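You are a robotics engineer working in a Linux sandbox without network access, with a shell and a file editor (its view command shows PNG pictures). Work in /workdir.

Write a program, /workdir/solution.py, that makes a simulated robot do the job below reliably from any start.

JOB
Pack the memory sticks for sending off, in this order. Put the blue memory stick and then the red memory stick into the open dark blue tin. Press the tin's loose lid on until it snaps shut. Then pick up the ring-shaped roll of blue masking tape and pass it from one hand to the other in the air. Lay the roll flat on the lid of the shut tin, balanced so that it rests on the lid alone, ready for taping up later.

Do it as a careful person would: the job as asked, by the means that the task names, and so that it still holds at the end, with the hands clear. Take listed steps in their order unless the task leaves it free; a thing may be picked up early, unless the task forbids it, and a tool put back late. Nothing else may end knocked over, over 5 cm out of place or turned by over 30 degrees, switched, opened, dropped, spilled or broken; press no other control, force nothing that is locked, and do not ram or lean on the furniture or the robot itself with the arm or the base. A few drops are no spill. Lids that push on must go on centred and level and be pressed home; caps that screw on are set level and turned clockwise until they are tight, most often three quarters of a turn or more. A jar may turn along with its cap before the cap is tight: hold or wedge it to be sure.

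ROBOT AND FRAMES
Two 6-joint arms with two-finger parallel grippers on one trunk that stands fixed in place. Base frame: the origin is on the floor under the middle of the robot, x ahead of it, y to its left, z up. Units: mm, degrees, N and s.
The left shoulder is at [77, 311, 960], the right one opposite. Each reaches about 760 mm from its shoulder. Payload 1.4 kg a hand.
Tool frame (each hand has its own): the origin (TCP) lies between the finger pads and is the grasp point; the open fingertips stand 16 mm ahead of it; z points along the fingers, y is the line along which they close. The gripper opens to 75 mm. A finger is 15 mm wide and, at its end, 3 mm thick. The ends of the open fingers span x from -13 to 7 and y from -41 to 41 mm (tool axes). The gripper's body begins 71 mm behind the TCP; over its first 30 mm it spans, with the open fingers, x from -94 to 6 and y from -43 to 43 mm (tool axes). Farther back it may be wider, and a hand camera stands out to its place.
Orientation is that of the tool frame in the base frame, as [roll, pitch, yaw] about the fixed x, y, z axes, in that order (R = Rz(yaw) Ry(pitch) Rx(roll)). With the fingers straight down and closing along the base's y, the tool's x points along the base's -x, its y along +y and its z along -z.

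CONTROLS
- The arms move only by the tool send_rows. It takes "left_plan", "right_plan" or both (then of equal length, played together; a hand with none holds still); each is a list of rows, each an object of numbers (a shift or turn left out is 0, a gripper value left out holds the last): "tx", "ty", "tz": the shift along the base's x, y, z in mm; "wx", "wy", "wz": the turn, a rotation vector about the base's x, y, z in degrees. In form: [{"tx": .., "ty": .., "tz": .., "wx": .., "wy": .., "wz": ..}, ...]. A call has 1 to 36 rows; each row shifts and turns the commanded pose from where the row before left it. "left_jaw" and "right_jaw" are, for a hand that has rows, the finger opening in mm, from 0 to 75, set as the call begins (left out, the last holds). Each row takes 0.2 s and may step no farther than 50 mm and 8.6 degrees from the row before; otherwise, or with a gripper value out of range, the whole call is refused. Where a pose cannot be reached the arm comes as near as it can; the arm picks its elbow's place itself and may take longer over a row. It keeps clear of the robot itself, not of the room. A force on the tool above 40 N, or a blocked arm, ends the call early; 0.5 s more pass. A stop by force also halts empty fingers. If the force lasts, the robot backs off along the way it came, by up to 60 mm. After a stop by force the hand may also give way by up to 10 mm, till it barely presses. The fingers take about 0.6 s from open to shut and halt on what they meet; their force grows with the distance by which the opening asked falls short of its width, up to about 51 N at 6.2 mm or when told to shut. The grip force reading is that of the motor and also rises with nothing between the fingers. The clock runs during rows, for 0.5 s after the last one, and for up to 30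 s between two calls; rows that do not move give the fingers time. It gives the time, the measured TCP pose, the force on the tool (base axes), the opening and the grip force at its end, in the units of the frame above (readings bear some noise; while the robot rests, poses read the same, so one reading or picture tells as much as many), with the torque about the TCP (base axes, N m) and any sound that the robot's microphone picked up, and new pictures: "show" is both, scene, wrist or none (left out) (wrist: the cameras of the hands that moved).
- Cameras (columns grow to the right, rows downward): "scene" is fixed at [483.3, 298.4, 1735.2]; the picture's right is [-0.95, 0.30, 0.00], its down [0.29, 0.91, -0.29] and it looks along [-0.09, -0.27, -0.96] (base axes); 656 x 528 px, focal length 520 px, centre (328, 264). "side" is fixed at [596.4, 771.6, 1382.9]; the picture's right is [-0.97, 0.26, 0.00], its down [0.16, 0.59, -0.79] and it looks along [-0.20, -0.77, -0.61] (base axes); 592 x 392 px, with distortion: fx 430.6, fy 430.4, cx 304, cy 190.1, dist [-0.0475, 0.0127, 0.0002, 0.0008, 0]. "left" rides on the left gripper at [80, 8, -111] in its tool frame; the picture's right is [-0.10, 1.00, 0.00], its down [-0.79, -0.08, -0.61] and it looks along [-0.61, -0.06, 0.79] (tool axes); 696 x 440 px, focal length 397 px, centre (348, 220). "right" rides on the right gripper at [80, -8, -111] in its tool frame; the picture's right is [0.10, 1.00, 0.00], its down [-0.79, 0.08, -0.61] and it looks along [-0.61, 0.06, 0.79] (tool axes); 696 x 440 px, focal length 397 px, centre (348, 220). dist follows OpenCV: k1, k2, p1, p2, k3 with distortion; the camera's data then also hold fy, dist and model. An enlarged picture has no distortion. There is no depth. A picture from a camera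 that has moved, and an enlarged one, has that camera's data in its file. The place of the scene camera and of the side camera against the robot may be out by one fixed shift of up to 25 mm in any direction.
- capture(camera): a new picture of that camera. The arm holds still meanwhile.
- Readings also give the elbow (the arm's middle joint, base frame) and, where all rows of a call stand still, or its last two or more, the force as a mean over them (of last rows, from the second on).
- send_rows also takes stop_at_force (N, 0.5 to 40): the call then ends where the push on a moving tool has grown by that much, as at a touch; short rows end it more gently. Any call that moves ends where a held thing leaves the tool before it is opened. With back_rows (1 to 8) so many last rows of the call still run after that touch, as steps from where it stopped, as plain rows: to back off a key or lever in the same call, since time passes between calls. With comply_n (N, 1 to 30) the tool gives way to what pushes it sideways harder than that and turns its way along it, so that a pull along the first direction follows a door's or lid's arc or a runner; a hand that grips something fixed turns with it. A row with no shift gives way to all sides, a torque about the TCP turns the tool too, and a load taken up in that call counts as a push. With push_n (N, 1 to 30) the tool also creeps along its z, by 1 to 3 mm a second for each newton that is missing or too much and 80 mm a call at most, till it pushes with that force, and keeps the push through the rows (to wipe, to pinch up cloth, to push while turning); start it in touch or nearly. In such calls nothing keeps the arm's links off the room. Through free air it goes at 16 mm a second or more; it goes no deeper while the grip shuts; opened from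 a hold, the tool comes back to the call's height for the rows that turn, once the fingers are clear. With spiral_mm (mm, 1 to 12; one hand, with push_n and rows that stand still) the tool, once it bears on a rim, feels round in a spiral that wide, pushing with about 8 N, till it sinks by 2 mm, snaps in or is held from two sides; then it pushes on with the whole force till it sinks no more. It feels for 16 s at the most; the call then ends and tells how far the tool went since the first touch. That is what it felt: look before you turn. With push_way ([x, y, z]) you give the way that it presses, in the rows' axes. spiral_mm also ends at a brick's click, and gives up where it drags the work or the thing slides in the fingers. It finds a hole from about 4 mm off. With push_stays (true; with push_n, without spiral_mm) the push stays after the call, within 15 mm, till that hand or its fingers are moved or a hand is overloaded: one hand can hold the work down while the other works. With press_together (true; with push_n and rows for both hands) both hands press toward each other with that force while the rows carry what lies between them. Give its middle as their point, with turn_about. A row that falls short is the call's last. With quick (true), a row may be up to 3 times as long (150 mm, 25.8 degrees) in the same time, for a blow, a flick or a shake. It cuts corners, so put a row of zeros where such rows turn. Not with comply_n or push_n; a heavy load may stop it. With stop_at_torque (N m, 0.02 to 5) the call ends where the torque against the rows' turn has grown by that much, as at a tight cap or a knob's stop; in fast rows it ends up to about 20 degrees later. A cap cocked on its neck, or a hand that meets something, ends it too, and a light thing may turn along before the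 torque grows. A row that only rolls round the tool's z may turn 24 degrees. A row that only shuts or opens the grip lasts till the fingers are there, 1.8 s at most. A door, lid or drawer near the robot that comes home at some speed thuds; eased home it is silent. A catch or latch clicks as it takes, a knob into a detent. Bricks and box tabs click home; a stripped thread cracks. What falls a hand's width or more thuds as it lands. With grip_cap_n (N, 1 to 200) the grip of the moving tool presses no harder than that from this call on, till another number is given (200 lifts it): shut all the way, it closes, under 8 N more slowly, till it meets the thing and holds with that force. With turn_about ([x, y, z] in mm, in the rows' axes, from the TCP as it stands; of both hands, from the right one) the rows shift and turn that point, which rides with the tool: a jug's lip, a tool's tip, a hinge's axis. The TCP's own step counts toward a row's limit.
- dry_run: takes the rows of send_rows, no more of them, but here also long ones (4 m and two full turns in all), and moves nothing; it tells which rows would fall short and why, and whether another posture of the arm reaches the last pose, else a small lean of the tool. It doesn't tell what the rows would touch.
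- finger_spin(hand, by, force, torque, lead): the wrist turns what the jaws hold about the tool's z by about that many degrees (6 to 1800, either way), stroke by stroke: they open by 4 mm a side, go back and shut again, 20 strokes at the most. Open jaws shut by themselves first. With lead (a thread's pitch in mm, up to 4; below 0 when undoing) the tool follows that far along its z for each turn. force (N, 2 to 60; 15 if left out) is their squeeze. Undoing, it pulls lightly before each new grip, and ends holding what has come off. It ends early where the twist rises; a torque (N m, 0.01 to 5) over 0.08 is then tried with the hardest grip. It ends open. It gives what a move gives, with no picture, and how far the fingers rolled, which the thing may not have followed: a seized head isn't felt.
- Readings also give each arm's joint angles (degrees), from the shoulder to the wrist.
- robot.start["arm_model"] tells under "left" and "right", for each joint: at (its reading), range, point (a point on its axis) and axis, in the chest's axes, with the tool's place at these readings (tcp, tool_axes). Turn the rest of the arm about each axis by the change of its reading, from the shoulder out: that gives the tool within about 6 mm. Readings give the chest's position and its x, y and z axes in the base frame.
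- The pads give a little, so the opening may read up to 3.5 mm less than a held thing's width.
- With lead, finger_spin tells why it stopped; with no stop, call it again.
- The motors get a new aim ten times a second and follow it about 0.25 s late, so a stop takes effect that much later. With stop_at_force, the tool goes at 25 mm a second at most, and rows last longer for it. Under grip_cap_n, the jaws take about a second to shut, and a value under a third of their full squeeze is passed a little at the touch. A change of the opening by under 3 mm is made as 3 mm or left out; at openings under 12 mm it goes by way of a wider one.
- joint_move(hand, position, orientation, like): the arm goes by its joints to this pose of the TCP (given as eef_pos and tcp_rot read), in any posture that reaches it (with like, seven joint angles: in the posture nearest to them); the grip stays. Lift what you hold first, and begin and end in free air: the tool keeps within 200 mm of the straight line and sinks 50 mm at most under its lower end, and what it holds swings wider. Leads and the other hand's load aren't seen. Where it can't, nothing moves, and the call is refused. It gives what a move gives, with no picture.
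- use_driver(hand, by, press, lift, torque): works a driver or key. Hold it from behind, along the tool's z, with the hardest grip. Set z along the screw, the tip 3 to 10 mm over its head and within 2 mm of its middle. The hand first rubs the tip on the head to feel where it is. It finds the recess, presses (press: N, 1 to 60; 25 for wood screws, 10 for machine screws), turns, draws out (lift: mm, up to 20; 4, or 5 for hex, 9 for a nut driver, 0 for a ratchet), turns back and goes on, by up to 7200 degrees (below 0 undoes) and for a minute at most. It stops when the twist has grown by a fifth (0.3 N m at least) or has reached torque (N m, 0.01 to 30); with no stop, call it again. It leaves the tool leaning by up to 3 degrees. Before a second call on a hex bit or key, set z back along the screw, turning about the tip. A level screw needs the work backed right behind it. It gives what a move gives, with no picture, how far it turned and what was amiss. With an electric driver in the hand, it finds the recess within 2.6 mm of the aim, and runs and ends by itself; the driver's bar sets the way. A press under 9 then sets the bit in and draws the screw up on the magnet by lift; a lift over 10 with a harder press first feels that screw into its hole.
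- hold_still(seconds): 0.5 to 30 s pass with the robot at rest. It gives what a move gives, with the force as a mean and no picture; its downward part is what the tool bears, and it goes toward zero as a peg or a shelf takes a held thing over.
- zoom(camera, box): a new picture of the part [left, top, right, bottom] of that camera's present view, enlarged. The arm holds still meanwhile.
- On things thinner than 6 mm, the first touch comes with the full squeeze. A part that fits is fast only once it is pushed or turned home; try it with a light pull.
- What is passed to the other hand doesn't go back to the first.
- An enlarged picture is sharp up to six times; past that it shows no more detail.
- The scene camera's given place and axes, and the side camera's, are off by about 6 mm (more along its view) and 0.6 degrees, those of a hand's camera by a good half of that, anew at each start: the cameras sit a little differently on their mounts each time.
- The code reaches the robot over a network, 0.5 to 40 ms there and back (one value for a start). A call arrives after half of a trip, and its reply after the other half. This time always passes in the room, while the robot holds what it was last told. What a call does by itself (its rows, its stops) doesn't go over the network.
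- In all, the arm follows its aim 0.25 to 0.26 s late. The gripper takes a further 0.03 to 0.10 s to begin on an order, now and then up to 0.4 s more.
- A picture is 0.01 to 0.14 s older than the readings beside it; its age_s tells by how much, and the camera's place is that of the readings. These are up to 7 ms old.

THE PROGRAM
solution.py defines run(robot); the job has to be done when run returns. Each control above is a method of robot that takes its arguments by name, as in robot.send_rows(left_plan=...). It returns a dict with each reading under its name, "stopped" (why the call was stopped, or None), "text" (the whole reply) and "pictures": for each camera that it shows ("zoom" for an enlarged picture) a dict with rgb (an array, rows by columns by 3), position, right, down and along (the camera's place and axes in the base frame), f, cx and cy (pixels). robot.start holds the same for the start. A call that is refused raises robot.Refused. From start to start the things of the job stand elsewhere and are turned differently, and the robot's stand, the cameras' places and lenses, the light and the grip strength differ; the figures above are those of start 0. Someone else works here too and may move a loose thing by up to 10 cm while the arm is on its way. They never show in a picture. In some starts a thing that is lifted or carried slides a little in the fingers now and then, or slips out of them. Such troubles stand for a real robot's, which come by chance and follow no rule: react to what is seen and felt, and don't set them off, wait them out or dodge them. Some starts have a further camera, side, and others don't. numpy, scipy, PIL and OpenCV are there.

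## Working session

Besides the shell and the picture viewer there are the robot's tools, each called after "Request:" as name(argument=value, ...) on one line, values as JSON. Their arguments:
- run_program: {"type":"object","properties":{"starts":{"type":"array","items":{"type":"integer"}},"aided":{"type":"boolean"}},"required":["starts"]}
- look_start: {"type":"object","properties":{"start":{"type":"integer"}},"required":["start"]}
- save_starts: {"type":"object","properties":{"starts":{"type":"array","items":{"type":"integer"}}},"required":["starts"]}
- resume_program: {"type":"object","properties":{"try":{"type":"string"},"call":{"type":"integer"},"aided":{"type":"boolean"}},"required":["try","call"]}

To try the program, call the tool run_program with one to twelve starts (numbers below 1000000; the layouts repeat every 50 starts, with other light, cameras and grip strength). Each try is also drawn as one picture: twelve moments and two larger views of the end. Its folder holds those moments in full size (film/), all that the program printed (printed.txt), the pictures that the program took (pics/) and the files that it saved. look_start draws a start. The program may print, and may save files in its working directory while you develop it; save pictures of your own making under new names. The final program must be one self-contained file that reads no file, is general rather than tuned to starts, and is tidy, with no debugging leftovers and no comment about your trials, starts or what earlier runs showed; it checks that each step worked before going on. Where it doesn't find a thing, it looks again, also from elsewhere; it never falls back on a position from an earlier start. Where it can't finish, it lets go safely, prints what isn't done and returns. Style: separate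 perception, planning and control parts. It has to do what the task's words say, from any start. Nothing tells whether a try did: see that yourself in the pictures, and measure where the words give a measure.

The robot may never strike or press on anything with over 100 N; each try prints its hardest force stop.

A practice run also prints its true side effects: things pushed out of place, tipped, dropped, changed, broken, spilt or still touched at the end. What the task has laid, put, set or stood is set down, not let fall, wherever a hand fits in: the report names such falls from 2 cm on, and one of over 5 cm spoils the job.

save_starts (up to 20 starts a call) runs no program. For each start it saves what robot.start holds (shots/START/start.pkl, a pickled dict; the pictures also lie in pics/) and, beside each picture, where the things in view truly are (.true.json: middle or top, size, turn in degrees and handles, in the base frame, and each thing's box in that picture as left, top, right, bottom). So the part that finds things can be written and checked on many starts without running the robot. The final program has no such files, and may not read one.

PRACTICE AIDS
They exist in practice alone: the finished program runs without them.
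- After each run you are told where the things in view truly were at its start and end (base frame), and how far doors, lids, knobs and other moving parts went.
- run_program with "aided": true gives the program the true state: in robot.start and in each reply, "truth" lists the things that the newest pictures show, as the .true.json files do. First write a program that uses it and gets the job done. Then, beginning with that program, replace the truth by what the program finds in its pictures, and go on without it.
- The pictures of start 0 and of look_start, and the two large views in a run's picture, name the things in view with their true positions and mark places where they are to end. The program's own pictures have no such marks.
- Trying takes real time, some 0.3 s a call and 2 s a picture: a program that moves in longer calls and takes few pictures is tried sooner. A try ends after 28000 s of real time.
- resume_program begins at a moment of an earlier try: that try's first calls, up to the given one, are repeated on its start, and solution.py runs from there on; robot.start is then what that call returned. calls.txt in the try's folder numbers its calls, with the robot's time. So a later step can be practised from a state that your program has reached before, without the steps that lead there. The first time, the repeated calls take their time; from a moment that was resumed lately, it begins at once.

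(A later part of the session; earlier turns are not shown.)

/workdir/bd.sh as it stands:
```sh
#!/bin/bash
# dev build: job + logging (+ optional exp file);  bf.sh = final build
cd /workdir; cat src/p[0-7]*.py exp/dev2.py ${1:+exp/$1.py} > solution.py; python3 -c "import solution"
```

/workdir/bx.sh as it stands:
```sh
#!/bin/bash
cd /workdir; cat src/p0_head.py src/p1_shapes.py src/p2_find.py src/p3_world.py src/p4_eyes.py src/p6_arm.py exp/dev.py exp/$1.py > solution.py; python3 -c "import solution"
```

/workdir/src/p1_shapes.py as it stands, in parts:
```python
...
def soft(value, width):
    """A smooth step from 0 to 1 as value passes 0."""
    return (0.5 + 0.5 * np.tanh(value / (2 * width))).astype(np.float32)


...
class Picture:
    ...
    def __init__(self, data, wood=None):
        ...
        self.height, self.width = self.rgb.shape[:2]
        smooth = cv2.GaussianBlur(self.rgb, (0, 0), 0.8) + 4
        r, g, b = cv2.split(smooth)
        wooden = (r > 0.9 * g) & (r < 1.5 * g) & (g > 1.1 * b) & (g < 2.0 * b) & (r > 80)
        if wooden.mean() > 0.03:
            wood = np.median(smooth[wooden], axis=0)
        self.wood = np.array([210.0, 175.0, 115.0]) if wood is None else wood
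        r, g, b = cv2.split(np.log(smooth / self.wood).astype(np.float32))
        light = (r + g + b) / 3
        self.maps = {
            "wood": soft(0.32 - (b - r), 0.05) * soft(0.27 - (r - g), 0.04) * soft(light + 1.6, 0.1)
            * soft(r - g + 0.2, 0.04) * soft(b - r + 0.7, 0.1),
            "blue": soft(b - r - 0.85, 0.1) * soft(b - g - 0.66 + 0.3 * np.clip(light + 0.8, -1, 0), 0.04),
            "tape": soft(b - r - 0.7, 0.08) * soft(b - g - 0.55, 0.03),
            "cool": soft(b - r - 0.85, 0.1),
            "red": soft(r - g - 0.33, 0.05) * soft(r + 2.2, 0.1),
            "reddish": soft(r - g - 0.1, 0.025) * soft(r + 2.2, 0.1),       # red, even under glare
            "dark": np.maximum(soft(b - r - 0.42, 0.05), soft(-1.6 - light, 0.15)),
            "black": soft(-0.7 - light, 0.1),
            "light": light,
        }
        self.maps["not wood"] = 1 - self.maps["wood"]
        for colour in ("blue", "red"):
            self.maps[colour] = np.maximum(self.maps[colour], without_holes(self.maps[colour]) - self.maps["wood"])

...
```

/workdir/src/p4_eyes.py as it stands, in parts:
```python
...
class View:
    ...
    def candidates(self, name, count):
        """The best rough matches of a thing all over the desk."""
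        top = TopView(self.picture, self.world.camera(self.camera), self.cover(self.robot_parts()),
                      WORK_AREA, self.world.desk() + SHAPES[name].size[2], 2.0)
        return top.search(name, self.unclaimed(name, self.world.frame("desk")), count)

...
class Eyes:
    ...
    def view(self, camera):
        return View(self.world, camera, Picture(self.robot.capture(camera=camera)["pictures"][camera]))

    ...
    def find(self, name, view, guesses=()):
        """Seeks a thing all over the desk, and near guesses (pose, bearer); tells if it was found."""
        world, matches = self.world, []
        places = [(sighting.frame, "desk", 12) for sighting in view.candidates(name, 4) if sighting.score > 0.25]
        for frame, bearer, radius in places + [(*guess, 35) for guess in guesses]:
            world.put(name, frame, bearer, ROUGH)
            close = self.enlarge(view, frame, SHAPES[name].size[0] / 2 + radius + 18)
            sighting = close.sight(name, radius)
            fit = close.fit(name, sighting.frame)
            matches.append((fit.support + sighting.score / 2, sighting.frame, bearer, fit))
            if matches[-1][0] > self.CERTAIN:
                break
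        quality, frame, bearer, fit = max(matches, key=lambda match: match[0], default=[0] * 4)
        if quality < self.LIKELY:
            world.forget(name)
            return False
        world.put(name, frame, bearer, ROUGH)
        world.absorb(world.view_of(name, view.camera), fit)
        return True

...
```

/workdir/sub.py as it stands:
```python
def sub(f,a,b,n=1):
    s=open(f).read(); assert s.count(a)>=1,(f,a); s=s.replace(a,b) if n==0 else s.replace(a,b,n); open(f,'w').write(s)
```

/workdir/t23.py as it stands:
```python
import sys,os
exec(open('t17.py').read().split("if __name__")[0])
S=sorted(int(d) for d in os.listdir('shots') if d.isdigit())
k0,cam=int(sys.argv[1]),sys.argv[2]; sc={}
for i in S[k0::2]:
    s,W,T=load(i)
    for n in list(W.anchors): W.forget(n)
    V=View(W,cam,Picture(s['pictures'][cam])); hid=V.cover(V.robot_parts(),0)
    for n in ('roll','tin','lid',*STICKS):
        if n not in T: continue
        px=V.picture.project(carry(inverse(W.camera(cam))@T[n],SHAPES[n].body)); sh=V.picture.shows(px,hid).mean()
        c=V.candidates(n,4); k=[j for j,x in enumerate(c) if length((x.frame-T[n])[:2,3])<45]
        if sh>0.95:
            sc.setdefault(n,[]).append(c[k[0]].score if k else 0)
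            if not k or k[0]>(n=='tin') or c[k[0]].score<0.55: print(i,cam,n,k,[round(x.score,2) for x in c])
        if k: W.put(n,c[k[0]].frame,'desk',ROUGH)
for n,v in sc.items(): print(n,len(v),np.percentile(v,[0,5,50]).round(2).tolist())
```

```bash
cd /workdir && cat > /tmp/e2.py <<'EOF'
from sub import sub
sub('src/p1_shapes.py','''        light = (r + g + b) / 3
''','''        light, redness = (r + g + b) / 3, r - g + 0.5 * np.clip(b - g, 0, 0.3)       # glare turns red to pink
''')
sub('src/p1_shapes.py','soft(0.27 - (r - g), 0.04)','soft(0.25 - redness, 0.04)')
sub('src/p1_shapes.py','''            "red": soft(r - g - 0.33, 0.05) * soft(r + 2.2, 0.1),
            "reddish": soft(r - g - 0.1, 0.025) * soft(r + 2.2, 0.1),       # red, even under glare
''','''            "red": soft(redness - 0.31, 0.05) * soft(r + 2.2, 0.1),
            "reddish": soft(redness - 0.14, 0.025) * soft(r + 2.2, 0.1),
''')
sub('src/p4_eyes.py','in view.candidates(name, 4) if sighting.score > 0.25]','in view.candidates(name, 4) if sighting.score > 0.2]')
EOF
PYTHONPATH=. python3 /tmp/e2.py; ./bd.sh; (timeout 550 python3 t23.py 0 scene > /tmp/a0.txt 2>&1 & timeout 550 python3 t23.py 1 scene > /tmp/a1.txt 2>&1; wait); cat /tmp/a0.txt /tmp/a1.txt | grep -v "blue stick \[0\]"
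```

```text
100 scene lid [0] [0.25, 0.21, 0.21, 0.14]
100 scene red stick [1] [0.64, 0.63, 0.1, 0.08]
124 scene blue stick [1] [0.25, 0.22, 0.19, 0.16]
162 scene blue stick [2] [0.36, 0.26, 0.25, 0.21]
168 scene lid [0] [0.39, 0.34, 0.33, 0.12]
roll 45 [0.74, 0.75, 0.87]
tin 45 [0.75, 0.83, 0.9]
lid 45 [0.25, 0.6, 0.97]
blue stick 45 [0.22, 0.37, 0.64]
red stick 45 [0.61, 0.64, 0.72]
9 scene red stick [1] [0.59, 0.55, 0.12, 0.11]
23 scene red stick [1] [0.66, 0.63, 0.13, 0.1]
109 scene red stick [1] [0.65, 0.48, 0.14, 0.12]
113 scene blue stick [1] [0.35, 0.34, 0.22, 0.19]
125 scene red stick [1, 2] [0.5, 0.44, 0.15, 0.12]
153 scene red stick [1] [0.54, 0.48, 0.11, 0.11]
165 scene lid [0] [0.44, 0.31, 0.2, 0.18]
165 scene red stick [1] [0.63, 0.59, 0.1, 0.09]
173 scene blue stick [2] [0.34, 0.32, 0.22, 0.21]
roll 44 [0.63, 0.73, 0.87]
tin 45 [0.8, 0.83, 0.9]
lid 44 [0.44, 0.87, 0.97]
blue stick 45 [0.22, 0.4, 0.66]
red stick 45 [0.44, 0.49, 0.74]
```

Request:
run_program(starts=[62,68,75,79,100,153,165,168,124,162,173,113], aided=true)

```text
start 62: the program ran to its end; ended at 728 s after 410 calls; force stops 0; side effects: none; picture: runs/024_start62/film.png
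truly, at the start (base frame, mm): memory stick middle [450.0, 148.0, 754.0], turned 0.0 degrees; tin middle [483.0, 41.0, 758.0], turned -75.0 degrees; memory stick middle [460.0, -212.0, 754.0], turned 0.0 degrees; masking tape middle [526.0, 321.0, 762.0], turned -48.0 degrees; tin lid middle [460.0, -130.0, 751.0], turned 0.0 degrees; memory card middle [620.0, 551.0, 772.0], turned -90.0 degrees; memory card middle [620.0, 517.0, 772.0], turned -90.0 degrees; memory card middle [620.0, 483.0, 772.0], turned -90.0 degrees; card rack middle [620.0, 500.0, 759.0], turned -90.0 degrees; memory card middle [620.0, 449.0, 772.0], turned -90.0 degrees; recorder power switch middle [652.0, 372.0, 792.0], slid to 0.0 (shut 0.0, open 8.0); drive rack middle [630.0, 730.0, 764.0], turned 0.0 degrees; field recorder record key middle [650.0, 328.0, 790.0], slid to -0.0 (shut 0.0, open 2.0); patch lead plug middle [635.0, 50.0, 756.0], turned -112.0 degrees
truly, at the end (base frame, mm): memory stick middle [472.0, 38.0, 758.0], turned 16.0 degrees; tin middle [484.0, 40.0, 758.0], turned -74.0 degrees; memory stick middle [498.0, 46.0, 758.0], turned 15.0 degrees; masking tape middle [526.0, 321.0, 762.0], turned -48.0 degrees; tin lid middle [450.0, -136.0, 751.0], turned 1.0 degrees; memory card middle [620.0, 449.0, 772.0], turned -90.0 degrees; memory card middle [620.0, 483.0, 772.0], turned -90.0 degrees; memory card middle [620.0, 517.0, 772.0], turned -90.0 degrees; card rack middle [620.0, 500.0, 759.0], turned -90.0 degrees; memory card middle [620.0, 551.0, 772.0], turned -90.0 degrees
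truly, parts that move: recorder power switch slides from 0 (shut) to 8 (open) mm: 0 at the start, 0 to 0 on the way, 0 at the end; field recorder record key slides from 0 (shut) to 2 (open) mm: -0 at the start, -0 to -0 on the way, -0 at the end; top pedestal drawer slides from 0 (shut) to 455 (open) mm: 0 at the start, 0 to 0 on the way, 0 at the end; field recorder stop key slides from 0 (shut) to 2 (open) mm: -0 at the start, -0 to -0 on the way, -0 at the end; recorder level wheel turns from 0 (shut) to 270 (open) degrees: 135 at the start, 135 to 135 on the way, 135 at the end; test key slides from 0 (shut) to 2 (open) mm: -0 at the start, -0 to -0 on the way, -0 at the end
Trouble: the tin is not where it was.
Trouble: the right hand met something on its way down.
Trouble: the right hand met something on its way down.
Trouble: the left hand met something on its way down.
Trouble: the left hand met something on its way down.
Trouble: the right hand met something on its way down.
Trouble: the right hand met something on its way down.
Trouble: the blue stick cannot be put in its place as it is held.
Trouble: the tin is not where it was.
Trouble: the lid has shifted in the fingers.
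Trouble: the lid has shifted in the fingers.
Trouble: the lid has shifted in the fingers.
Trouble: the lid has shifted in the fingers.
Trouble: the lid has shifted in the fingers.
Not done: pressing the lid shut.
Not done: passing the roll over and laying it on the lid.
END calls 410 clock 728.2 real 891

start 68: the program ran to its end; ended at 307 s after 191 calls; force stops 0; side effects: none; picture: runs/024_start68/film.png
truly, at the start (base frame, mm): memory stick middle [550.0, 148.0, 754.0], turned 0.0 degrees; tin middle [562.0, 57.0, 758.0], turned 162.0 degrees; memory stick middle [560.0, -212.0, 754.0], turned 0.0 degrees; masking tape middle [568.0, 340.0, 762.0], turned -105.0 degrees; tin lid middle [560.0, -130.0, 751.0], turned 0.0 degrees
truly, at the end (base frame, mm): memory stick middle [505.0, 51.0, 758.0], turned -108.0 degrees; tin middle [499.0, 39.0, 758.0], turned 162.0 degrees; memory stick middle [497.0, 29.0, 758.0], turned 72.0 degrees; masking tape middle [501.0, 35.0, 783.0], turned -116.0 degrees; tin lid middle [499.0, 39.0, 769.0], turned -18.0 degrees
truly, parts that move: recorder level wheel turns from 0 (shut) to 270 (open) degrees: 135 at the start, 135 to 135 on the way, 135 at the end; field recorder stop key slides from 0 (shut) to 2 (open) mm: -0 at the start, -0 to -0 on the way, -0 at the end; field recorder record key slides from 0 (shut) to 2 (open) mm: -0 at the start, -0 to -0 on the way, -0 at the end; recorder power switch slides from 0 (shut) to 8 (open) mm: 0 at the start, 0 to 0 on the way, 0 at the end; top pedestal drawer slides from 0 (shut) to 455 (open) mm: 0 at the start, 0 to 0 on the way, 0 at the end
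END calls 191 clock 306.8 real 385

start 75: the program ran to its end; ended at 316 s after 189 calls; force stops 0; side effects: none; picture: runs/024_start75/film.png
truly, at the start (base frame, mm): memory stick middle [500.0, 98.0, 754.0], turned 0.0 degrees; tin middle [541.0, -39.0, 758.0], turned 116.0 degrees; memory stick middle [510.0, -262.0, 754.0], turned 0.0 degrees; masking tape middle [420.0, 268.0, 762.0], turned 66.0 degrees; tin lid middle [510.0, -180.0, 751.0], turned 0.0 degrees
truly, at the end (base frame, mm): memory stick middle [492.0, -39.0, 758.0], turned 27.0 degrees; tin middle [502.0, -34.0, 758.0], turned 116.0 degrees; memory stick middle [514.0, -30.0, 758.0], turned 27.0 degrees; masking tape middle [502.0, -39.0, 783.0], turned 86.0 degrees; tin lid middle [502.0, -34.0, 769.0], turned 116.0 degrees
truly, parts that move: recorder level wheel turns from 0 (shut) to 270 (open) degrees: 135 at the start, 135 to 135 on the way, 135 at the end; top pedestal drawer slides from 0 (shut) to 455 (open) mm: 0 at the start, 0 to 0 on the way, 0 at the end; field recorder stop key slides from 0 (shut) to 2 (open) mm: -0 at the start, -0 to -0 on the way, -0 at the end; field recorder record key slides from 0 (shut) to 2 (open) mm: -0 at the start, -0 to -0 on the way, -0 at the end; recorder power switch slides from 0 (shut) to 8 (open) mm: 0 at the start, 0 to 0 on the way, 0 at the end; test key slides from 0 (shut) to 2 (open) mm: -0 at the start, -0 to -0 on the way, -0 at the end; middle pedestal drawer slides from 0 (shut) to 455 (open) mm: 0 at the start, 0 to 0 on the way, 0 at the end; tester switch turns from -12 (shut) to 12 (open) degrees: -12 at the start, -12 to -12 on the way, -12 at the end
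END calls 189 clock 316.2 real 398

start 79: the program ran to its end; ended at 257 s after 145 calls; force stops 0; side effects: none; picture: runs/024_start79/film.png
truly, at the start (base frame, mm): memory stick middle [450.0, 148.0, 754.0], turned 0.0 degrees; tin middle [398.0, -65.0, 758.0], turned -176.0 degrees; memory stick middle [460.0, -212.0, 754.0], turned 0.0 degrees; masking tape middle [348.0, 156.0, 762.0], turned -100.0 degrees; tin lid middle [460.0, -130.0, 751.0], turned 0.0 degrees; memory card middle [620.0, 449.0, 772.0], turned -90.0 degrees; memory card middle [620.0, 483.0, 772.0], turned -90.0 degrees; memory card middle [620.0, 517.0, 772.0], turned -90.0 degrees; card rack middle [620.0, 500.0, 759.0], turned -90.0 degrees; memory card middle [620.0, 551.0, 772.0], turned -90.0 degrees; patch lead plug middle [635.0, 50.0, 756.0], turned -112.0 degrees; recorder power switch middle [652.0, 372.0, 792.0], slid to 0.0 (shut 0.0, open 8.0); field recorder record key middle [650.0, 328.0, 790.0], slid to -0.0 (shut 0.0, open 2.0); microfibre cloth middle [736.0, -234.0, 753.0], its own corners [[566.0, -400.0, 753.0], [890.0, -402.0, 753.0], [898.0, -79.0, 754.0], [575.0, -77.0, 753.0]], 100% lying open; field recorder stop key middle [650.0, 296.0, 790.0], slid to -0.0 (shut 0.0, open 2.0)
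truly, at the end (base frame, mm): memory stick middle [395.0, -50.0, 758.0], turned -86.0 degrees; tin middle [396.0, -64.0, 758.0], turned -176.0 degrees; memory stick middle [399.0, -80.0, 758.0], turned 93.0 degrees; masking tape middle [397.0, -58.0, 783.0], turned -132.0 degrees; tin lid middle [396.0, -64.0, 769.0], turned 4.0 degrees; memory card middle [620.0, 483.0, 772.0], turned -90.0 degrees; memory card middle [620.0, 449.0, 772.0], turned -90.0 degrees; memory card middle [620.0, 517.0, 772.0], turned -90.0 degrees; card rack middle [620.0, 500.0, 759.0], turned -90.0 degrees; memory card middle [620.0, 551.0, 772.0], turned -90.0 degrees
truly, parts that move: recorder power switch slides from 0 (shut) to 8 (open) mm: 0 at the start, 0 to 0 on the way, 0 at the end; field recorder record key slides from 0 (shut) to 2 (open) mm: -0 at the start, -0 to -0 on the way, -0 at the end; field recorder stop key slides from 0 (shut) to 2 (open) mm: -0 at the start, -0 to -0 on the way, -0 at the end; top pedestal drawer slides from 0 (shut) to 455 (open) mm: 0 at the start, 0 to 0 on the way, 0 at the end; recorder level wheel turns from 0 (shut) to 270 (open) degrees: 135 at the start, 135 to 135 on the way, 135 at the end; test key slides from 0 (shut) to 2 (open) mm: -0 at the start, -0 to -0 on the way, -0 at the end
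Trouble: the right hand met something on its way down.
END calls 145 clock 256.9 real 319

start 100: the program ran to its end; ended at 245 s after 155 calls; force stops 0; side effects: none; picture: runs/024_start100/film.png
truly, at the start (base frame, mm): memory stick middle [500.0, 98.0, 754.0], turned 0.0 degrees; tin middle [466.0, -1.0, 758.0], turned 84.0 degrees; memory stick middle [510.0, -262.0, 754.0], turned 0.0 degrees; masking tape middle [566.0, 278.0, 762.0], turned -128.0 degrees; tin lid middle [510.0, -180.0, 751.0], turned 0.0 degrees
truly, at the end (base frame, mm): memory stick middle [454.0, -1.0, 758.0], turned -7.0 degrees; tin middle [466.0, -2.0, 758.0], turned 83.0 degrees; memory stick middle [479.0, -4.0, 758.0], turned -7.0 degrees; masking tape middle [463.0, -4.0, 783.0], turned -123.0 degrees; tin lid middle [466.0, -2.0, 769.0], turned 83.0 degrees
truly, parts that move: recorder level wheel turns from 0 (shut) to 270 (open) degrees: 135 at the start, 135 to 135 on the way, 135 at the end; field recorder stop key slides from 0 (shut) to 2 (open) mm: -0 at the start, -0 to -0 on the way, -0 at the end; top pedestal drawer slides from 0 (shut) to 455 (open) mm: 0 at the start, 0 to 0 on the way, 0 at the end; field recorder record key slides from 0 (shut) to 2 (open) mm: -0 at the start, -0 to -0 on the way, -0 at the end; recorder power switch slides from 0 (shut) to 8 (open) mm: 0 at the start, 0 to 0 on the way, 0 at the end; copy station switch turns from -12 (shut) to 12 (open) degrees: -12 at the start, -12 to -12 on the way, -12 at the end; test key slides from 0 (shut) to 2 (open) mm: -0 at the start, -0 to -0 on the way, -0 at the end
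END calls 155 clock 244.8 real 347

start 153: the program ran to its end; ended at 254 s after 151 calls; force stops 0; side effects: none; picture: runs/024_start153/film.png
truly, at the start (base frame, mm): memory stick middle [500.0, 148.0, 754.0], turned 0.0 degrees; tin middle [503.0, -34.0, 758.0], turned 48.0 degrees; memory stick middle [510.0, -212.0, 754.0], turned 0.0 degrees; masking tape middle [440.0, 331.0, 762.0], turned 178.0 degrees; tin lid middle [510.0, -130.0, 751.0], turned 0.0 degrees; patch lead plug middle [685.0, 160.0, 756.0], turned 112.0 degrees; patch lead plug middle [685.0, 50.0, 756.0], turned -112.0 degrees; field recorder stop key middle [700.0, 296.0, 790.0], slid to -0.0 (shut 0.0, open 2.0); field recorder record key middle [700.0, 328.0, 790.0], slid to -0.0 (shut 0.0, open 2.0); recorder level wheel middle [720.0, 266.0, 771.0], turned to 135.0 degrees (shut 0.0, open 270.0); patch lead middle [724.0, 107.0, 753.0]; recorder power switch middle [702.0, 372.0, 792.0], slid to 0.0 (shut 0.0, open 8.0)
truly, at the end (base frame, mm): memory stick middle [497.0, -26.0, 758.0], turned -42.0 degrees; tin middle [505.0, -34.0, 758.0], turned 47.0 degrees; memory stick middle [514.0, -42.0, 758.0], turned -42.0 degrees; masking tape middle [502.0, -38.0, 783.0], turned -168.0 degrees; tin lid middle [505.0, -34.0, 769.0], turned 47.0 degrees
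truly, parts that move: field recorder stop key slides from 0 (shut) to 2 (open) mm: -0 at the start, -0 to -0 on the way, -0 at the end; field recorder record key slides from 0 (shut) to 2 (open) mm: -0 at the start, -0 to -0 on the way, -0 at the end; recorder level wheel turns from 0 (shut) to 270 (open) degrees: 135 at the start, 135 to 135 on the way, 135 at the end; recorder power switch slides from 0 (shut) to 8 (open) mm: 0 at the start, 0 to 0 on the way, 0 at the end; top pedestal drawer slides from 0 (shut) to 455 (open) mm: 0 at the start, 0 to 0 on the way, 0 at the end; test key slides from 0 (shut) to 2 (open) mm: -0 at the start, -0 to -0 on the way, -0 at the end
Trouble: the lid has shifted in the fingers.
END calls 151 clock 254.1 real 324

start 165: the program ran to its end; ended at 343 s after 229 calls; force stops 0; side effects: none; picture: runs/024_start165/film.png
truly, at the start (base frame, mm): memory stick middle [500.0, 98.0, 754.0], turned 0.0 degrees; tin middle [471.0, 3.0, 758.0], turned 88.0 degrees; memory stick middle [510.0, -262.0, 754.0], turned 0.0 degrees; masking tape middle [468.0, 253.0, 762.0], turned 156.0 degrees; tin lid middle [510.0, -180.0, 751.0], turned 0.0 degrees; patch lead plug middle [685.0, 0.0, 756.0], turned -112.0 degrees
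truly, at the end (base frame, mm): memory stick middle [456.0, 2.0, 758.0], turned -2.0 degrees; tin middle [466.0, 0.0, 758.0], turned 88.0 degrees; memory stick middle [480.0, -1.0, 758.0], turned -1.0 degrees; masking tape middle [466.0, 0.0, 783.0], turned -177.0 degrees; tin lid middle [466.0, 0.0, 769.0], turned 87.0 degrees
truly, parts that move: field recorder stop key slides from 0 (shut) to 2 (open) mm: -0 at the start, -0 to -0 on the way, -0 at the end; recorder level wheel turns from 0 (shut) to 270 (open) degrees: 135 at the start, 135 to 135 on the way, 135 at the end; field recorder record key slides from 0 (shut) to 2 (open) mm: -0 at the start, -0 to -0 on the way, -0 at the end; recorder power switch slides from 0 (shut) to 8 (open) mm: 0 at the start, 0 to 0 on the way, 0 at the end; top pedestal drawer slides from 0 (shut) to 455 (open) mm: 0 at the start, 0 to 0 on the way, 0 at the end; test key slides from 0 (shut) to 2 (open) mm: -0 at the start, -0 to -0 on the way, -0 at the end
Trouble: the red stick is not under the hand.
Trouble: the red stick is not where it was.
Trouble: the lid has shifted in the fingers.
END calls 229 clock 342.6 real 432

start 168: the program ran to its end; ended at 636 s after 427 calls; force stops 0; side effects: none; picture: runs/024_start168/film.png
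truly, at the start (base frame, mm): memory stick middle [550.0, 148.0, 754.0], turned 0.0 degrees; tin middle [562.0, 57.0, 758.0], turned 162.0 degrees; memory stick middle [560.0, -212.0, 754.0], turned 0.0 degrees; masking tape middle [568.0, 340.0, 762.0], turned -105.0 degrees; tin lid middle [560.0, -130.0, 751.0], turned 0.0 degrees; patch lead plug middle [735.0, 160.0, 756.0], turned 112.0 degrees; patch lead plug middle [735.0, 50.0, 756.0], turned -112.0 degrees; field recorder stop key middle [750.0, 296.0, 790.0], slid to -0.0 (shut 0.0, open 2.0)
truly, at the end (base frame, mm): memory stick middle [485.0, 58.0, 758.0], turned -108.0 degrees; tin middle [480.0, 43.0, 758.0], turned 162.0 degrees; memory stick middle [478.0, 33.0, 758.0], turned 73.0 degrees; masking tape middle [481.0, 40.0, 783.0], turned -94.0 degrees; tin lid middle [480.0, 43.0, 769.0], turned -19.0 degrees
truly, parts that move: field recorder stop key slides from 0 (shut) to 2 (open) mm: -0 at the start, -0 to -0 on the way, -0 at the end; recorder level wheel turns from 0 (shut) to 270 (open) degrees: 135 at the start, 135 to 135 on the way, 135 at the end; field recorder record key slides from 0 (shut) to 2 (open) mm: -0 at the start, -0 to -0 on the way, -0 at the end; recorder power switch slides from 0 (shut) to 8 (open) mm: 0 at the start, 0 to 0 on the way, 0 at the end; top pedestal drawer slides from 0 (shut) to 455 (open) mm: 0 at the start, 0 to 0 on the way, 0 at the end
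Trouble: the tin is not where it was.
Trouble: the tin is not where it was.
Trouble: the tin is not where it was.
Trouble: the tin is not where it was.
Trouble: the tin is not where it was.
Trouble: the tin is not where it was.
Trouble: the tin is not where it was.
END calls 427 clock 635.9 real 751

start 124: the program ran to its end; ended at 226 s after 126 calls; force stops 0; side effects: none; picture: runs/024_start124/film.png
truly, at the start (base frame, mm): memory stick middle [500.0, 98.0, 754.0], turned 0.0 degrees; tin middle [493.0, -33.0, 758.0], turned 163.0 degrees; memory stick middle [510.0, -262.0, 754.0], turned 0.0 degrees; masking tape middle [515.0, 337.0, 762.0], turned -3.0 degrees; tin lid middle [510.0, -180.0, 751.0], turned 0.0 degrees; patch lead plug middle [685.0, 0.0, 756.0], turned -112.0 degrees; memory card middle [670.0, 467.0, 772.0], turned -90.0 degrees; memory card middle [670.0, 433.0, 772.0], turned -90.0 degrees; memory card middle [670.0, 501.0, 772.0], turned -90.0 degrees; memory card middle [670.0, 399.0, 772.0], turned -90.0 degrees; card rack middle [670.0, 450.0, 759.0], turned -90.0 degrees
truly, at the end (base frame, mm): memory stick middle [499.0, -21.0, 758.0], turned -107.0 degrees; tin middle [491.0, -33.0, 758.0], turned 163.0 degrees; memory stick middle [488.0, -44.0, 758.0], turned 73.0 degrees; masking tape middle [491.0, -35.0, 783.0], turned 24.0 degrees; tin lid middle [491.0, -33.0, 769.0], turned -17.0 degrees
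truly, parts that move: top pedestal drawer slides from 0 (shut) to 455 (open) mm: 0 at the start, 0 to 0 on the way, 0 at the end; recorder level wheel turns from 0 (shut) to 270 (open) degrees: 135 at the start, 135 to 135 on the way, 135 at the end; field recorder stop key slides from 0 (shut) to 2 (open) mm: -0 at the start, -0 to -0 on the way, -0 at the end; field recorder record key slides from 0 (shut) to 2 (open) mm: -0 at the start, -0 to -0 on the way, -0 at the end; recorder power switch slides from 0 (shut) to 8 (open) mm: 0 at the start, 0 to 0 on the way, 0 at the end; test key slides from 0 (shut) to 2 (open) mm: -0 at the start, -0 to -0 on the way, -0 at the end
END calls 126 clock 226.0 real 314

start 162: the program ran to its end; ended at 926 s after 629 calls; force stops 0; side effects: none; picture: runs/024_start162/film.png
truly, at the start (base frame, mm): memory stick middle [450.0, 148.0, 754.0], turned 0.0 degrees; tin middle [483.0, 41.0, 758.0], turned -75.0 degrees; memory stick middle [460.0, -212.0, 754.0], turned 0.0 degrees; masking tape middle [526.0, 321.0, 762.0], turned -48.0 degrees; tin lid middle [460.0, -130.0, 751.0], turned 0.0 degrees; patch lead plug middle [635.0, 160.0, 756.0], turned 112.0 degrees; field recorder stop key middle [650.0, 296.0, 790.0], slid to -0.0 (shut 0.0, open 2.0); patch lead plug middle [635.0, 50.0, 756.0], turned -112.0 degrees; field recorder record key middle [650.0, 328.0, 790.0], slid to -0.0 (shut 0.0, open 2.0); recorder level wheel middle [670.0, 266.0, 771.0], turned to 135.0 degrees (shut 0.0, open 270.0); recorder power switch middle [652.0, 372.0, 792.0], slid to 0.0 (shut 0.0, open 8.0); patch lead middle [674.0, 107.0, 753.0]; memory card middle [620.0, 449.0, 772.0], turned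 -90.0 degrees; field recorder middle [718.0, 330.0, 769.0], turned -90.0 degrees; memory card middle [620.0, 483.0, 772.0], turned -90.0 degrees
truly, at the end (base frame, mm): memory stick middle [473.0, 37.0, 758.0], turned 16.0 degrees; tin middle [485.0, 40.0, 758.0], turned -74.0 degrees; memory stick middle [496.0, 42.0, 758.0], turned 16.0 degrees; masking tape middle [526.0, 321.0, 762.0], turned -48.0 degrees; tin lid middle [479.0, -136.0, 751.0], turned 0.0 degrees; memory card middle [620.0, 449.0, 772.0], turned -90.0 degrees; memory card middle [620.0, 483.0, 772.0], turned -90.0 degrees; memory card middle [620.0, 517.0, 772.0], turned -90.0 degrees; card rack middle [620.0, 500.0, 759.0], turned -90.0 degrees; memory card middle [620.0, 551.0, 772.0], turned -90.0 degrees
truly, parts that move: field recorder stop key slides from 0 (shut) to 2 (open) mm: -0 at the start, -0 to -0 on the way, -0 at the end; field recorder record key slides from 0 (shut) to 2 (open) mm: -0 at the start, -0 to -0 on the way, -0 at the end; recorder level wheel turns from 0 (shut) to 270 (open) degrees: 135 at the start, 135 to 135 on the way, 135 at the end; recorder power switch slides from 0 (shut) to 8 (open) mm: 0 at the start, 0 to 0 on the way, 0 at the end; top pedestal drawer slides from 0 (shut) to 455 (open) mm: 0 at the start, 0 to 0 on the way, 0 at the end; test key slides from 0 (shut) to 2 (open) mm: -0 at the start, -0 to -0 on the way, -0 at the end
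Trouble: the lid has shifted in the fingers.
Trouble: the lid has shifted in the fingers.
Trouble: the lid has shifted in the fingers.
Trouble: the lid has shifted in the fingers.
Trouble: the lid has shifted in the fingers.
Trouble: the lid has shifted in the fingers.
Trouble: the lid has shifted in the fingers.
Trouble: the lid has shifted in the fingers.
Trouble: the lid has shifted in the fingers.
Trouble: the lid has shifted in the fingers.
Trouble: the lid has shifted in the fingers.
Not done: pressing the lid shut.
Not done: passing the roll over and laying it on the lid.
END calls 629 clock 925.6 real 1210

start 173: the program ran to its end; ended at 274 s after 143 calls; force stops 0; side effects: none; picture: runs/024_start173/film.png
truly, at the start (base frame, mm): memory stick middle [500.0, 148.0, 754.0], turned 0.0 degrees; tin middle [462.0, 23.0, 758.0], turned -2.0 degrees; memory stick middle [510.0, -212.0, 754.0], turned 0.0 degrees; masking tape middle [478.0, 359.0, 762.0], turned 95.0 degrees; tin lid middle [510.0, -130.0, 751.0], turned 0.0 degrees; patch lead plug middle [685.0, 160.0, 756.0], turned 112.0 degrees; patch lead plug middle [685.0, 50.0, 756.0], turned -112.0 degrees; field recorder stop key middle [700.0, 296.0, 790.0], slid to -0.0 (shut 0.0, open 2.0); field recorder record key middle [700.0, 328.0, 790.0], slid to -0.0 (shut 0.0, open 2.0); recorder level wheel middle [720.0, 266.0, 771.0], turned to 135.0 degrees (shut 0.0, open 270.0); patch lead middle [724.0, 107.0, 753.0]; recorder power switch middle [702.0, 372.0, 792.0], slid to 0.0 (shut 0.0, open 8.0)
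truly, at the end (base frame, mm): memory stick middle [461.0, 37.0, 758.0], turned -93.0 degrees; tin middle [464.0, 23.0, 758.0], turned -3.0 degrees; memory stick middle [464.0, 14.0, 758.0], turned 87.0 degrees; masking tape middle [463.0, 20.0, 783.0], turned 135.0 degrees; tin lid middle [464.0, 23.0, 769.0], turned -3.0 degrees
truly, parts that move: field recorder stop key slides from 0 (shut) to 2 (open) mm: -0 at the start, -0 to -0 on the way, -0 at the end; field recorder record key slides from 0 (shut) to 2 (open) mm: -0 at the start, -0 to -0 on the way, -0 at the end; recorder level wheel turns from 0 (shut) to 270 (open) degrees: 135 at the start, 135 to 135 on the way, 135 at the end; recorder power switch slides from 0 (shut) to 8 (open) mm: 0 at the start, 0 to 0 on the way, 0 at the end; top pedestal drawer slides from 0 (shut) to 455 (open) mm: 0 at the start, 0 to 0 on the way, 0 at the end; test key slides from 0 (shut) to 2 (open) mm: -0 at the start, -0 to -0 on the way, -0 at the end
Trouble: the red stick cannot be put in its place as it is held.
END calls 143 clock 273.9 real 331

start 113: the program ran to its end; ended at 363 s after 255 calls; force stops 0; side effects: none; picture: runs/024_start113/film.png
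truly, at the start (base frame, mm): memory stick middle [500.0, 48.0, 754.0], turned 0.0 degrees; tin middle [524.0, -139.0, 758.0], turned 2.0 degrees; memory stick middle [510.0, -312.0, 754.0], turned 0.0 degrees; masking tape middle [530.0, 243.0, 762.0], turned -77.0 degrees; tin lid middle [510.0, -230.0, 751.0], turned 0.0 degrees; memory card middle [670.0, 417.0, 772.0], turned -90.0 degrees; memory card middle [670.0, 451.0, 772.0], turned -90.0 degrees; memory card middle [670.0, 383.0, 772.0], turned -90.0 degrees; memory card middle [670.0, 349.0, 772.0], turned -90.0 degrees; card rack middle [670.0, 400.0, 759.0], turned -90.0 degrees; solid state drive middle [644.0, 630.0, 808.0], turned -90.0 degrees
truly, at the end (base frame, mm): memory stick middle [539.0, -70.0, 758.0], turned 89.0 degrees; tin middle [542.0, -79.0, 758.0], turned 0.0 degrees; memory stick middle [541.0, -92.0, 758.0], turned 94.0 degrees; masking tape middle [541.0, -81.0, 783.0], turned -57.0 degrees; tin lid middle [542.0, -79.0, 769.0], turned 0.0 degrees
truly, parts that move: top pedestal drawer slides from 0 (shut) to 455 (open) mm: 0 at the start, 0 to 0 on the way, 0 at the end; recorder level wheel turns from 0 (shut) to 270 (open) degrees: 135 at the start, 135 to 135 on the way, 135 at the end; field recorder stop key slides from 0 (shut) to 2 (open) mm: -0 at the start, -0 to -0 on the way, -0 at the end; field recorder record key slides from 0 (shut) to 2 (open) mm: -0 at the start, -0 to -0 on the way, -0 at the end; recorder power switch slides from 0 (shut) to 8 (open) mm: 0 at the start, 0 to 0 on the way, 0 at the end; test key slides from 0 (shut) to 2 (open) mm: -0 at the start, -0 to -0 on the way, -0 at the end; middle pedestal drawer slides from 0 (shut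) to 455 (open) mm: 0 at the start, 0 to 0 on the way, 0 at the end; tester switch turns from -12 (shut) to 12 (open) degrees: -12 at the start, -12 to -12 on the way, -12 at the end
Trouble: the lid has shifted in the fingers.
Trouble: the lid has shifted in the fingers.
END calls 255 clock 363.4 real 475
```

```bash
cd /workdir && cat o.sh; grep -n "PLAN" runs/024_start162/out.txt | head -5; awk '/PLAN.* lid/{c++} c==1' runs/024_start162/out.txt | cut -c1-210 | head -50
```

```text
#!/bin/bash
# o.sh run pattern before after : context of a pattern in the dev log
grep -v "fingers NO" runs/$1/out.txt | sed -E 's/( [01]\.[0-9]{2}\/[0-9]+){3}(( [01]\.[0-9]{2}\/[0-9]+)+)/&/; s/([01]\.[0-9]{2})\/[0-9]+ ([01]\.)/\1 \2/g; s/([01]\.[0-9]{2})\/[0-9]+ ([01]\.)/\1 \2/g; s/  +/ /g' | cut -c1-170 | grep -B${3:-8} -A${4:-0} -E "${2:-Trouble}"
7:PLAN #13 t=18 left blue stick -> tin [ 0. 12.  4.] yaw 0.0 tilt 0.0 pitch 17 open 72 merit 28 
22:PLAN #32 t=45 right red stick -> tin [  0. -12.   4.] yaw 0.0 tilt 0.0 pitch 30 open 72 merit 27 
39:PLAN #53 t=92 right lid -> tin [ 0.  0. 18.] yaw 0.0 tilt 0.0 pitch 24 open 75.0 merit 23 
102:PLAN #148 t=217 right lid -> tin [ 0.  0. 18.] yaw 0.0 tilt 0.0 pitch 24 open 75.0 merit 23 
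147:PLAN #216 t=310 right lid -> tin [ 0.  0. 18.] yaw 0.0 tilt 0.0 pitch 24 open 75.0 merit 23 
PLAN #53 t=92 right lid -> tin [ 0.  0. 18.] yaw 0.0 tilt 0.0 pitch 24 open 75.0 merit 23 
    56 r lid@desk ok sh1.0 1.00/172 d3.1/0.6 [ 461.3 -133.8  748.7] yaw -0.4 tilt 0.0  ERR [ 1.3 -3.8 -0.8] -0
    59 r lid@desk ok sh1.0 1.00/172 d1.3/0.2 [ 461.2 -133.8  748.4] yaw -0.5 tilt 0.0  ERR [ 1.2 -3.9 -1.1] -0
  down 60 True [ 0.8  0.5 -0.2  0.  -0.4 -0.1] F [-4.8, -3.3, 4.5] 
  jaw 61 right 0 -> 59.7 grip 34.8 F [-3.4, -1.3, 3.5]
    63 r lid@right ok sh0.8 0.99/171 d1.1/0.4 [ 6.4 -0.1 17. ] yaw 179.8 tilt 24.6  ERR [ 2.2 -4.6 -0.8] -0
    65 r lid@right ok sh0.8 1.00/172 d0.1/0.0 [ 6.5 -0.1 16.9] yaw 179.8 tilt 24.6  ERR [ 1.8 -1.6 -0.4] -0
    65 r tin@desk ok sh0.9 0.97/111 d2.4/0.9 [485.1  36.2 748.5] yaw 104.8 tilt 0.1  ERR [ 1.1 -3.8 -1. ] -0
    67 r lid@right ok sh0.8 0.97/166 d0.0/0.0 [ 6.5 -0.1 16.9] yaw 179.7 tilt 24.7  ERR [ 2.1 -2.3 -0.7] -0
    67 r tin@desk ok sh0.3 0.88/44 0.86/43 0.90/44 0.88/45 0.94/46 0.61/31 0.83/43 d9.2/1.2 [485.1  35.9 746.9] yaw 104.8 tilt 0.1  ERR [ 1.1 -4.1 -2.6] -0
    70 r lid@right ok sh0.8 0.98/168 d0.0/0.0 [ 6.5 -0.1 16.9] yaw 179.7 tilt 24.6  ERR [ 3.2  1.9 -7.3] -0
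  down 71 True [-1.4 -0.3  4.3 -0.2  0.2 -0.2] F [-9.7, -6.7, -0.3] [ 1. -4. 13.]
    72 r lid@right ok sh0.8 0.99/171 d0.0/0.0 [ 6.5 -0.1 16.9] yaw 179.8 tilt 24.6  ERR [ 2.1  0.6 -8.1] -0
    75 r lid@right ok sh0.8 0.98/169 d0.1/0.1 [ 6.5 -0.1 16.8] yaw 179.8 tilt 24.5  ERR [ 2.4  1.5 -5.5] -0
    75 r tin@desk ok sh0.3 0.96/48 d6.6/0.7 [484.6  34.1 746.4] yaw 104.7 tilt 0.1  ERR [ 0.6 -5.9 -3.1] -0
    78 r lid@right ok sh0.8 0.98/169 d0.0/0.0 [ 6.5 -0.1 16.8] yaw 179.8 tilt 24.5  ERR [  1.9   1.4 -11.9] -0
  down 79 True [ 0.6  1.6  4.3  0.   0.1 -0.2] F [-2.2, -1.8, 1.8] [-1. -9. 15.]
    80 r lid@right ok sh0.8 1.00/172 d0.0/0.0 [ 6.5 -0.1 16.9] yaw 179.8 tilt 24.6  ERR [  1.8   1.8 -10.6] -0
  push 81 6 [482.6  28.5 772.3] F [4.8, 3.4, 6.7] ([483.0, 40.0, 758.0], 750.0) ([481.0, 30.0, 768.0], 766.0)
  push 82 12 [482.7  27.  770.1] F [4.2, 2.4, 12.8] ([483.0, 40.0, 758.0], 750.0) ([481.0, 29.0, 768.0], 766.0)
  push 83 17 [481.7  25.9 768.3] F [-5.8, -2.8, 17.9] ([483.0, 40.0, 758.0], 750.0) ([481.0, 29.0, 768.0], 766.0)
  push 84 21 [480.3  25.8 766.3] F [-1.6, -0.9, 22.8] ([484.0, 40.0, 758.0], 750.0) ([481.0, 29.0, 768.0], 766.0)
  push 85 1 [482.   28.9 772.4] F [-7.8, -4.4, 2.6] ([484.0, 40.0, 758.0], 750.0) ([481.0, 29.0, 768.0], 766.0)
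    88 r lid@right ok sh0.8 0.99/170 d0.5/1.6 [ 6.2 -0.1 16.4] yaw 179.8 tilt 23.0  ERR [ 2.   2.1 -8.7] 0
    88 r tin@desk ok sh0.3 0.96/49 d1.3/0.2 [484.5  34.1 746.3] yaw 104.7 tilt 0.1  ERR [ 0.5 -5.9 -3.2] -0
    91 r lid@right ok sh0.8 0.98/169 d0.0/0.0 [ 6.2 -0.1 16.4] yaw 179.8 tilt 23.0  ERR [  1.5   1.6 -11.2] -0
  down 92 True [-1.7  0.9  3.3 -0.1 -0.  -0.1] F [-6.1, -4.3, 0.4] [ 1. -7. 16.]
    93 r lid@right ok sh0.8 0.98/168 d0.0/0.0 [ 6.2 -0.1 16.4] yaw 179.8 tilt 23.0  ERR [  1.8   1.  -11. ] -0
    96 r lid@right ok sh0.8 0.97/167 d0.0/0.0 [ 6.2 -0.1 16.4] yaw 179.8 tilt 23.0  ERR [ 1.8  1.  -9.5] -0
    96 r tin@desk ok sh0.4 0.92/47 0.94/47 0.90/46 0.92/45 0.92/47 0.69/34 0.92/47 d1.0/0.2 [484.5  34.5 746.3] yaw 104.7 tilt 0.1  ERR [ 0.5 -5.5 -3.2] -0
    99 r lid@right ok sh0.8 0.99/170 d0.0/0.0 [ 6.2 -0.1 16.4] yaw 179.8 tilt 23.0  ERR [  1.3   0.7 -11.6] -0
  down 100 True [-1.3  0.1  3.4 -0.  -0.  -0.2] F [-6.9, -5.0, 0.6] [ 1. -6. 16.]
    101 r lid@right ok sh0.8 0.97/167 d0.0/0.0 [ 6.2 -0.1 16.4] yaw 179.8 tilt 23.0  ERR [  1.5   1.  -11.1] -0
    104 r lid@right ok sh0.8 0.98/168 d0.0/0.0 [ 6.2 -0.1 16.3] yaw 179.8 tilt 23.0  ERR [ 2.   1.6 -9.4] -0
    104 r tin@desk ok sh0.3 0.94/48 0.98/50 0.94/48 d0.6/0.1 [484.7  35.  746.3] yaw 104.8 tilt 0.1  ERR [ 0.7 -5.  -3.2] -0
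    107 r lid@right ok sh0.8 0.98/169 d0.0/0.0 [ 6.2 -0.1 16.4] yaw 179.8 tilt 23.0  ERR [  1.5   1.4 -11.3] -0
  down 108 True [-0.7 -0.4  1.1 -0.3  0.4 -0.1] F [0.1, 0.3, 1.1] [ 1. -5. 18.]
    109 r lid@right ok sh0.8 0.98/168 d0.0/0.0 [ 6.2 -0.1 16.4] yaw 179.8 tilt 23.0  ERR [  1.    1.  -10.8] -0
  push 110 6 [482.3  30.5 771.8] F [2.9, 1.3, 7.1] ([483.0, 40.0, 758.0], 750.0) ([481.0, 32.0, 768.0], 766.0)
  push 111 12 [481.2  30.1 769.8] F [3.7, 1.9, 13.9] ([483.0, 40.0, 758.0], 750.0) ([481.0, 32.0, 768.0], 766.0)
  push 112 17 [480.4  29.5 768.3] F [1.1, 0.3, 18.0] ([483.0, 40.0, 758.0], 750.0) ([481.0, 32.0, 768.0], 766.0)
  push 113 21 [479.3  27.5 765.5] F [3.6, 2.0, 21.7] ([483.0, 40.0, 758.0], 750.0) ([481.0, 32.0, 768.0], 766.0)
  push 114 1 [481.8  30.6 772. ] F [-5.6, -4.1, 3.0] ([483.0, 40.0, 758.0], 750.0) ([481.0, 32.0, 768.0], 766.0)
    117 r lid@right ok sh0.8 0.98/168 d0.3/1.5 [ 6.  -0.1 16.1] yaw 179.9 tilt 21.5  ERR [ 2.4  1.7 -9.3] -0
    117 r tin@desk ok sh0.3 0.94/47 0.94/46 0.94/46 0.78/38 0.94/46 0.18/11 0.94/46 d1.2/0.4 [484.5  35.1 746.3] yaw 104.7 tilt 0.1  ERR [ 1.5 -4.9 -3.2] -0
    120 r lid@right ok sh0.8 0.99/170 d0.0/0.0 [ 6.  -0.1 16.1] yaw 179.9 tilt 21.5  ERR [  2.2   2.1 -11.2] 1
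  down 121 True [ 0.9  0.5  3.4 -0.  -0.1 -0. ] F [-7.0, -4.8, -0.4] [-1. -4. 16.]
    122 r lid@right ok sh0.1 0.00/0 0.00/0 0.00/0 0.00/0 0.00/0 0.00/0 0.00/0 0.00/0 0.00/0 0.00/0 0.63/19 0.00/0 0.00/0 1.00/20 d4.7/4.5 [ 6.7 -0.  11.5] yaw 179.4 tilt 17.1  ERR [ 1.9 -0.8 -7. ] 0
    125 r lid@right ok sh0.8 1.00/172 d4.6/4.5 [ 6.1 -0.1 16. ] yaw 179.9 tilt 21.5  ERR [  2.3   1.8 -10.3] 0
    125 r tin@desk ok sh0.3 0.96/45 d0.9/0.1 [484.2  35.1 746.3] yaw 104.7 tilt 0.1  ERR [ 1.2 -4.9 -3.2] -0
```

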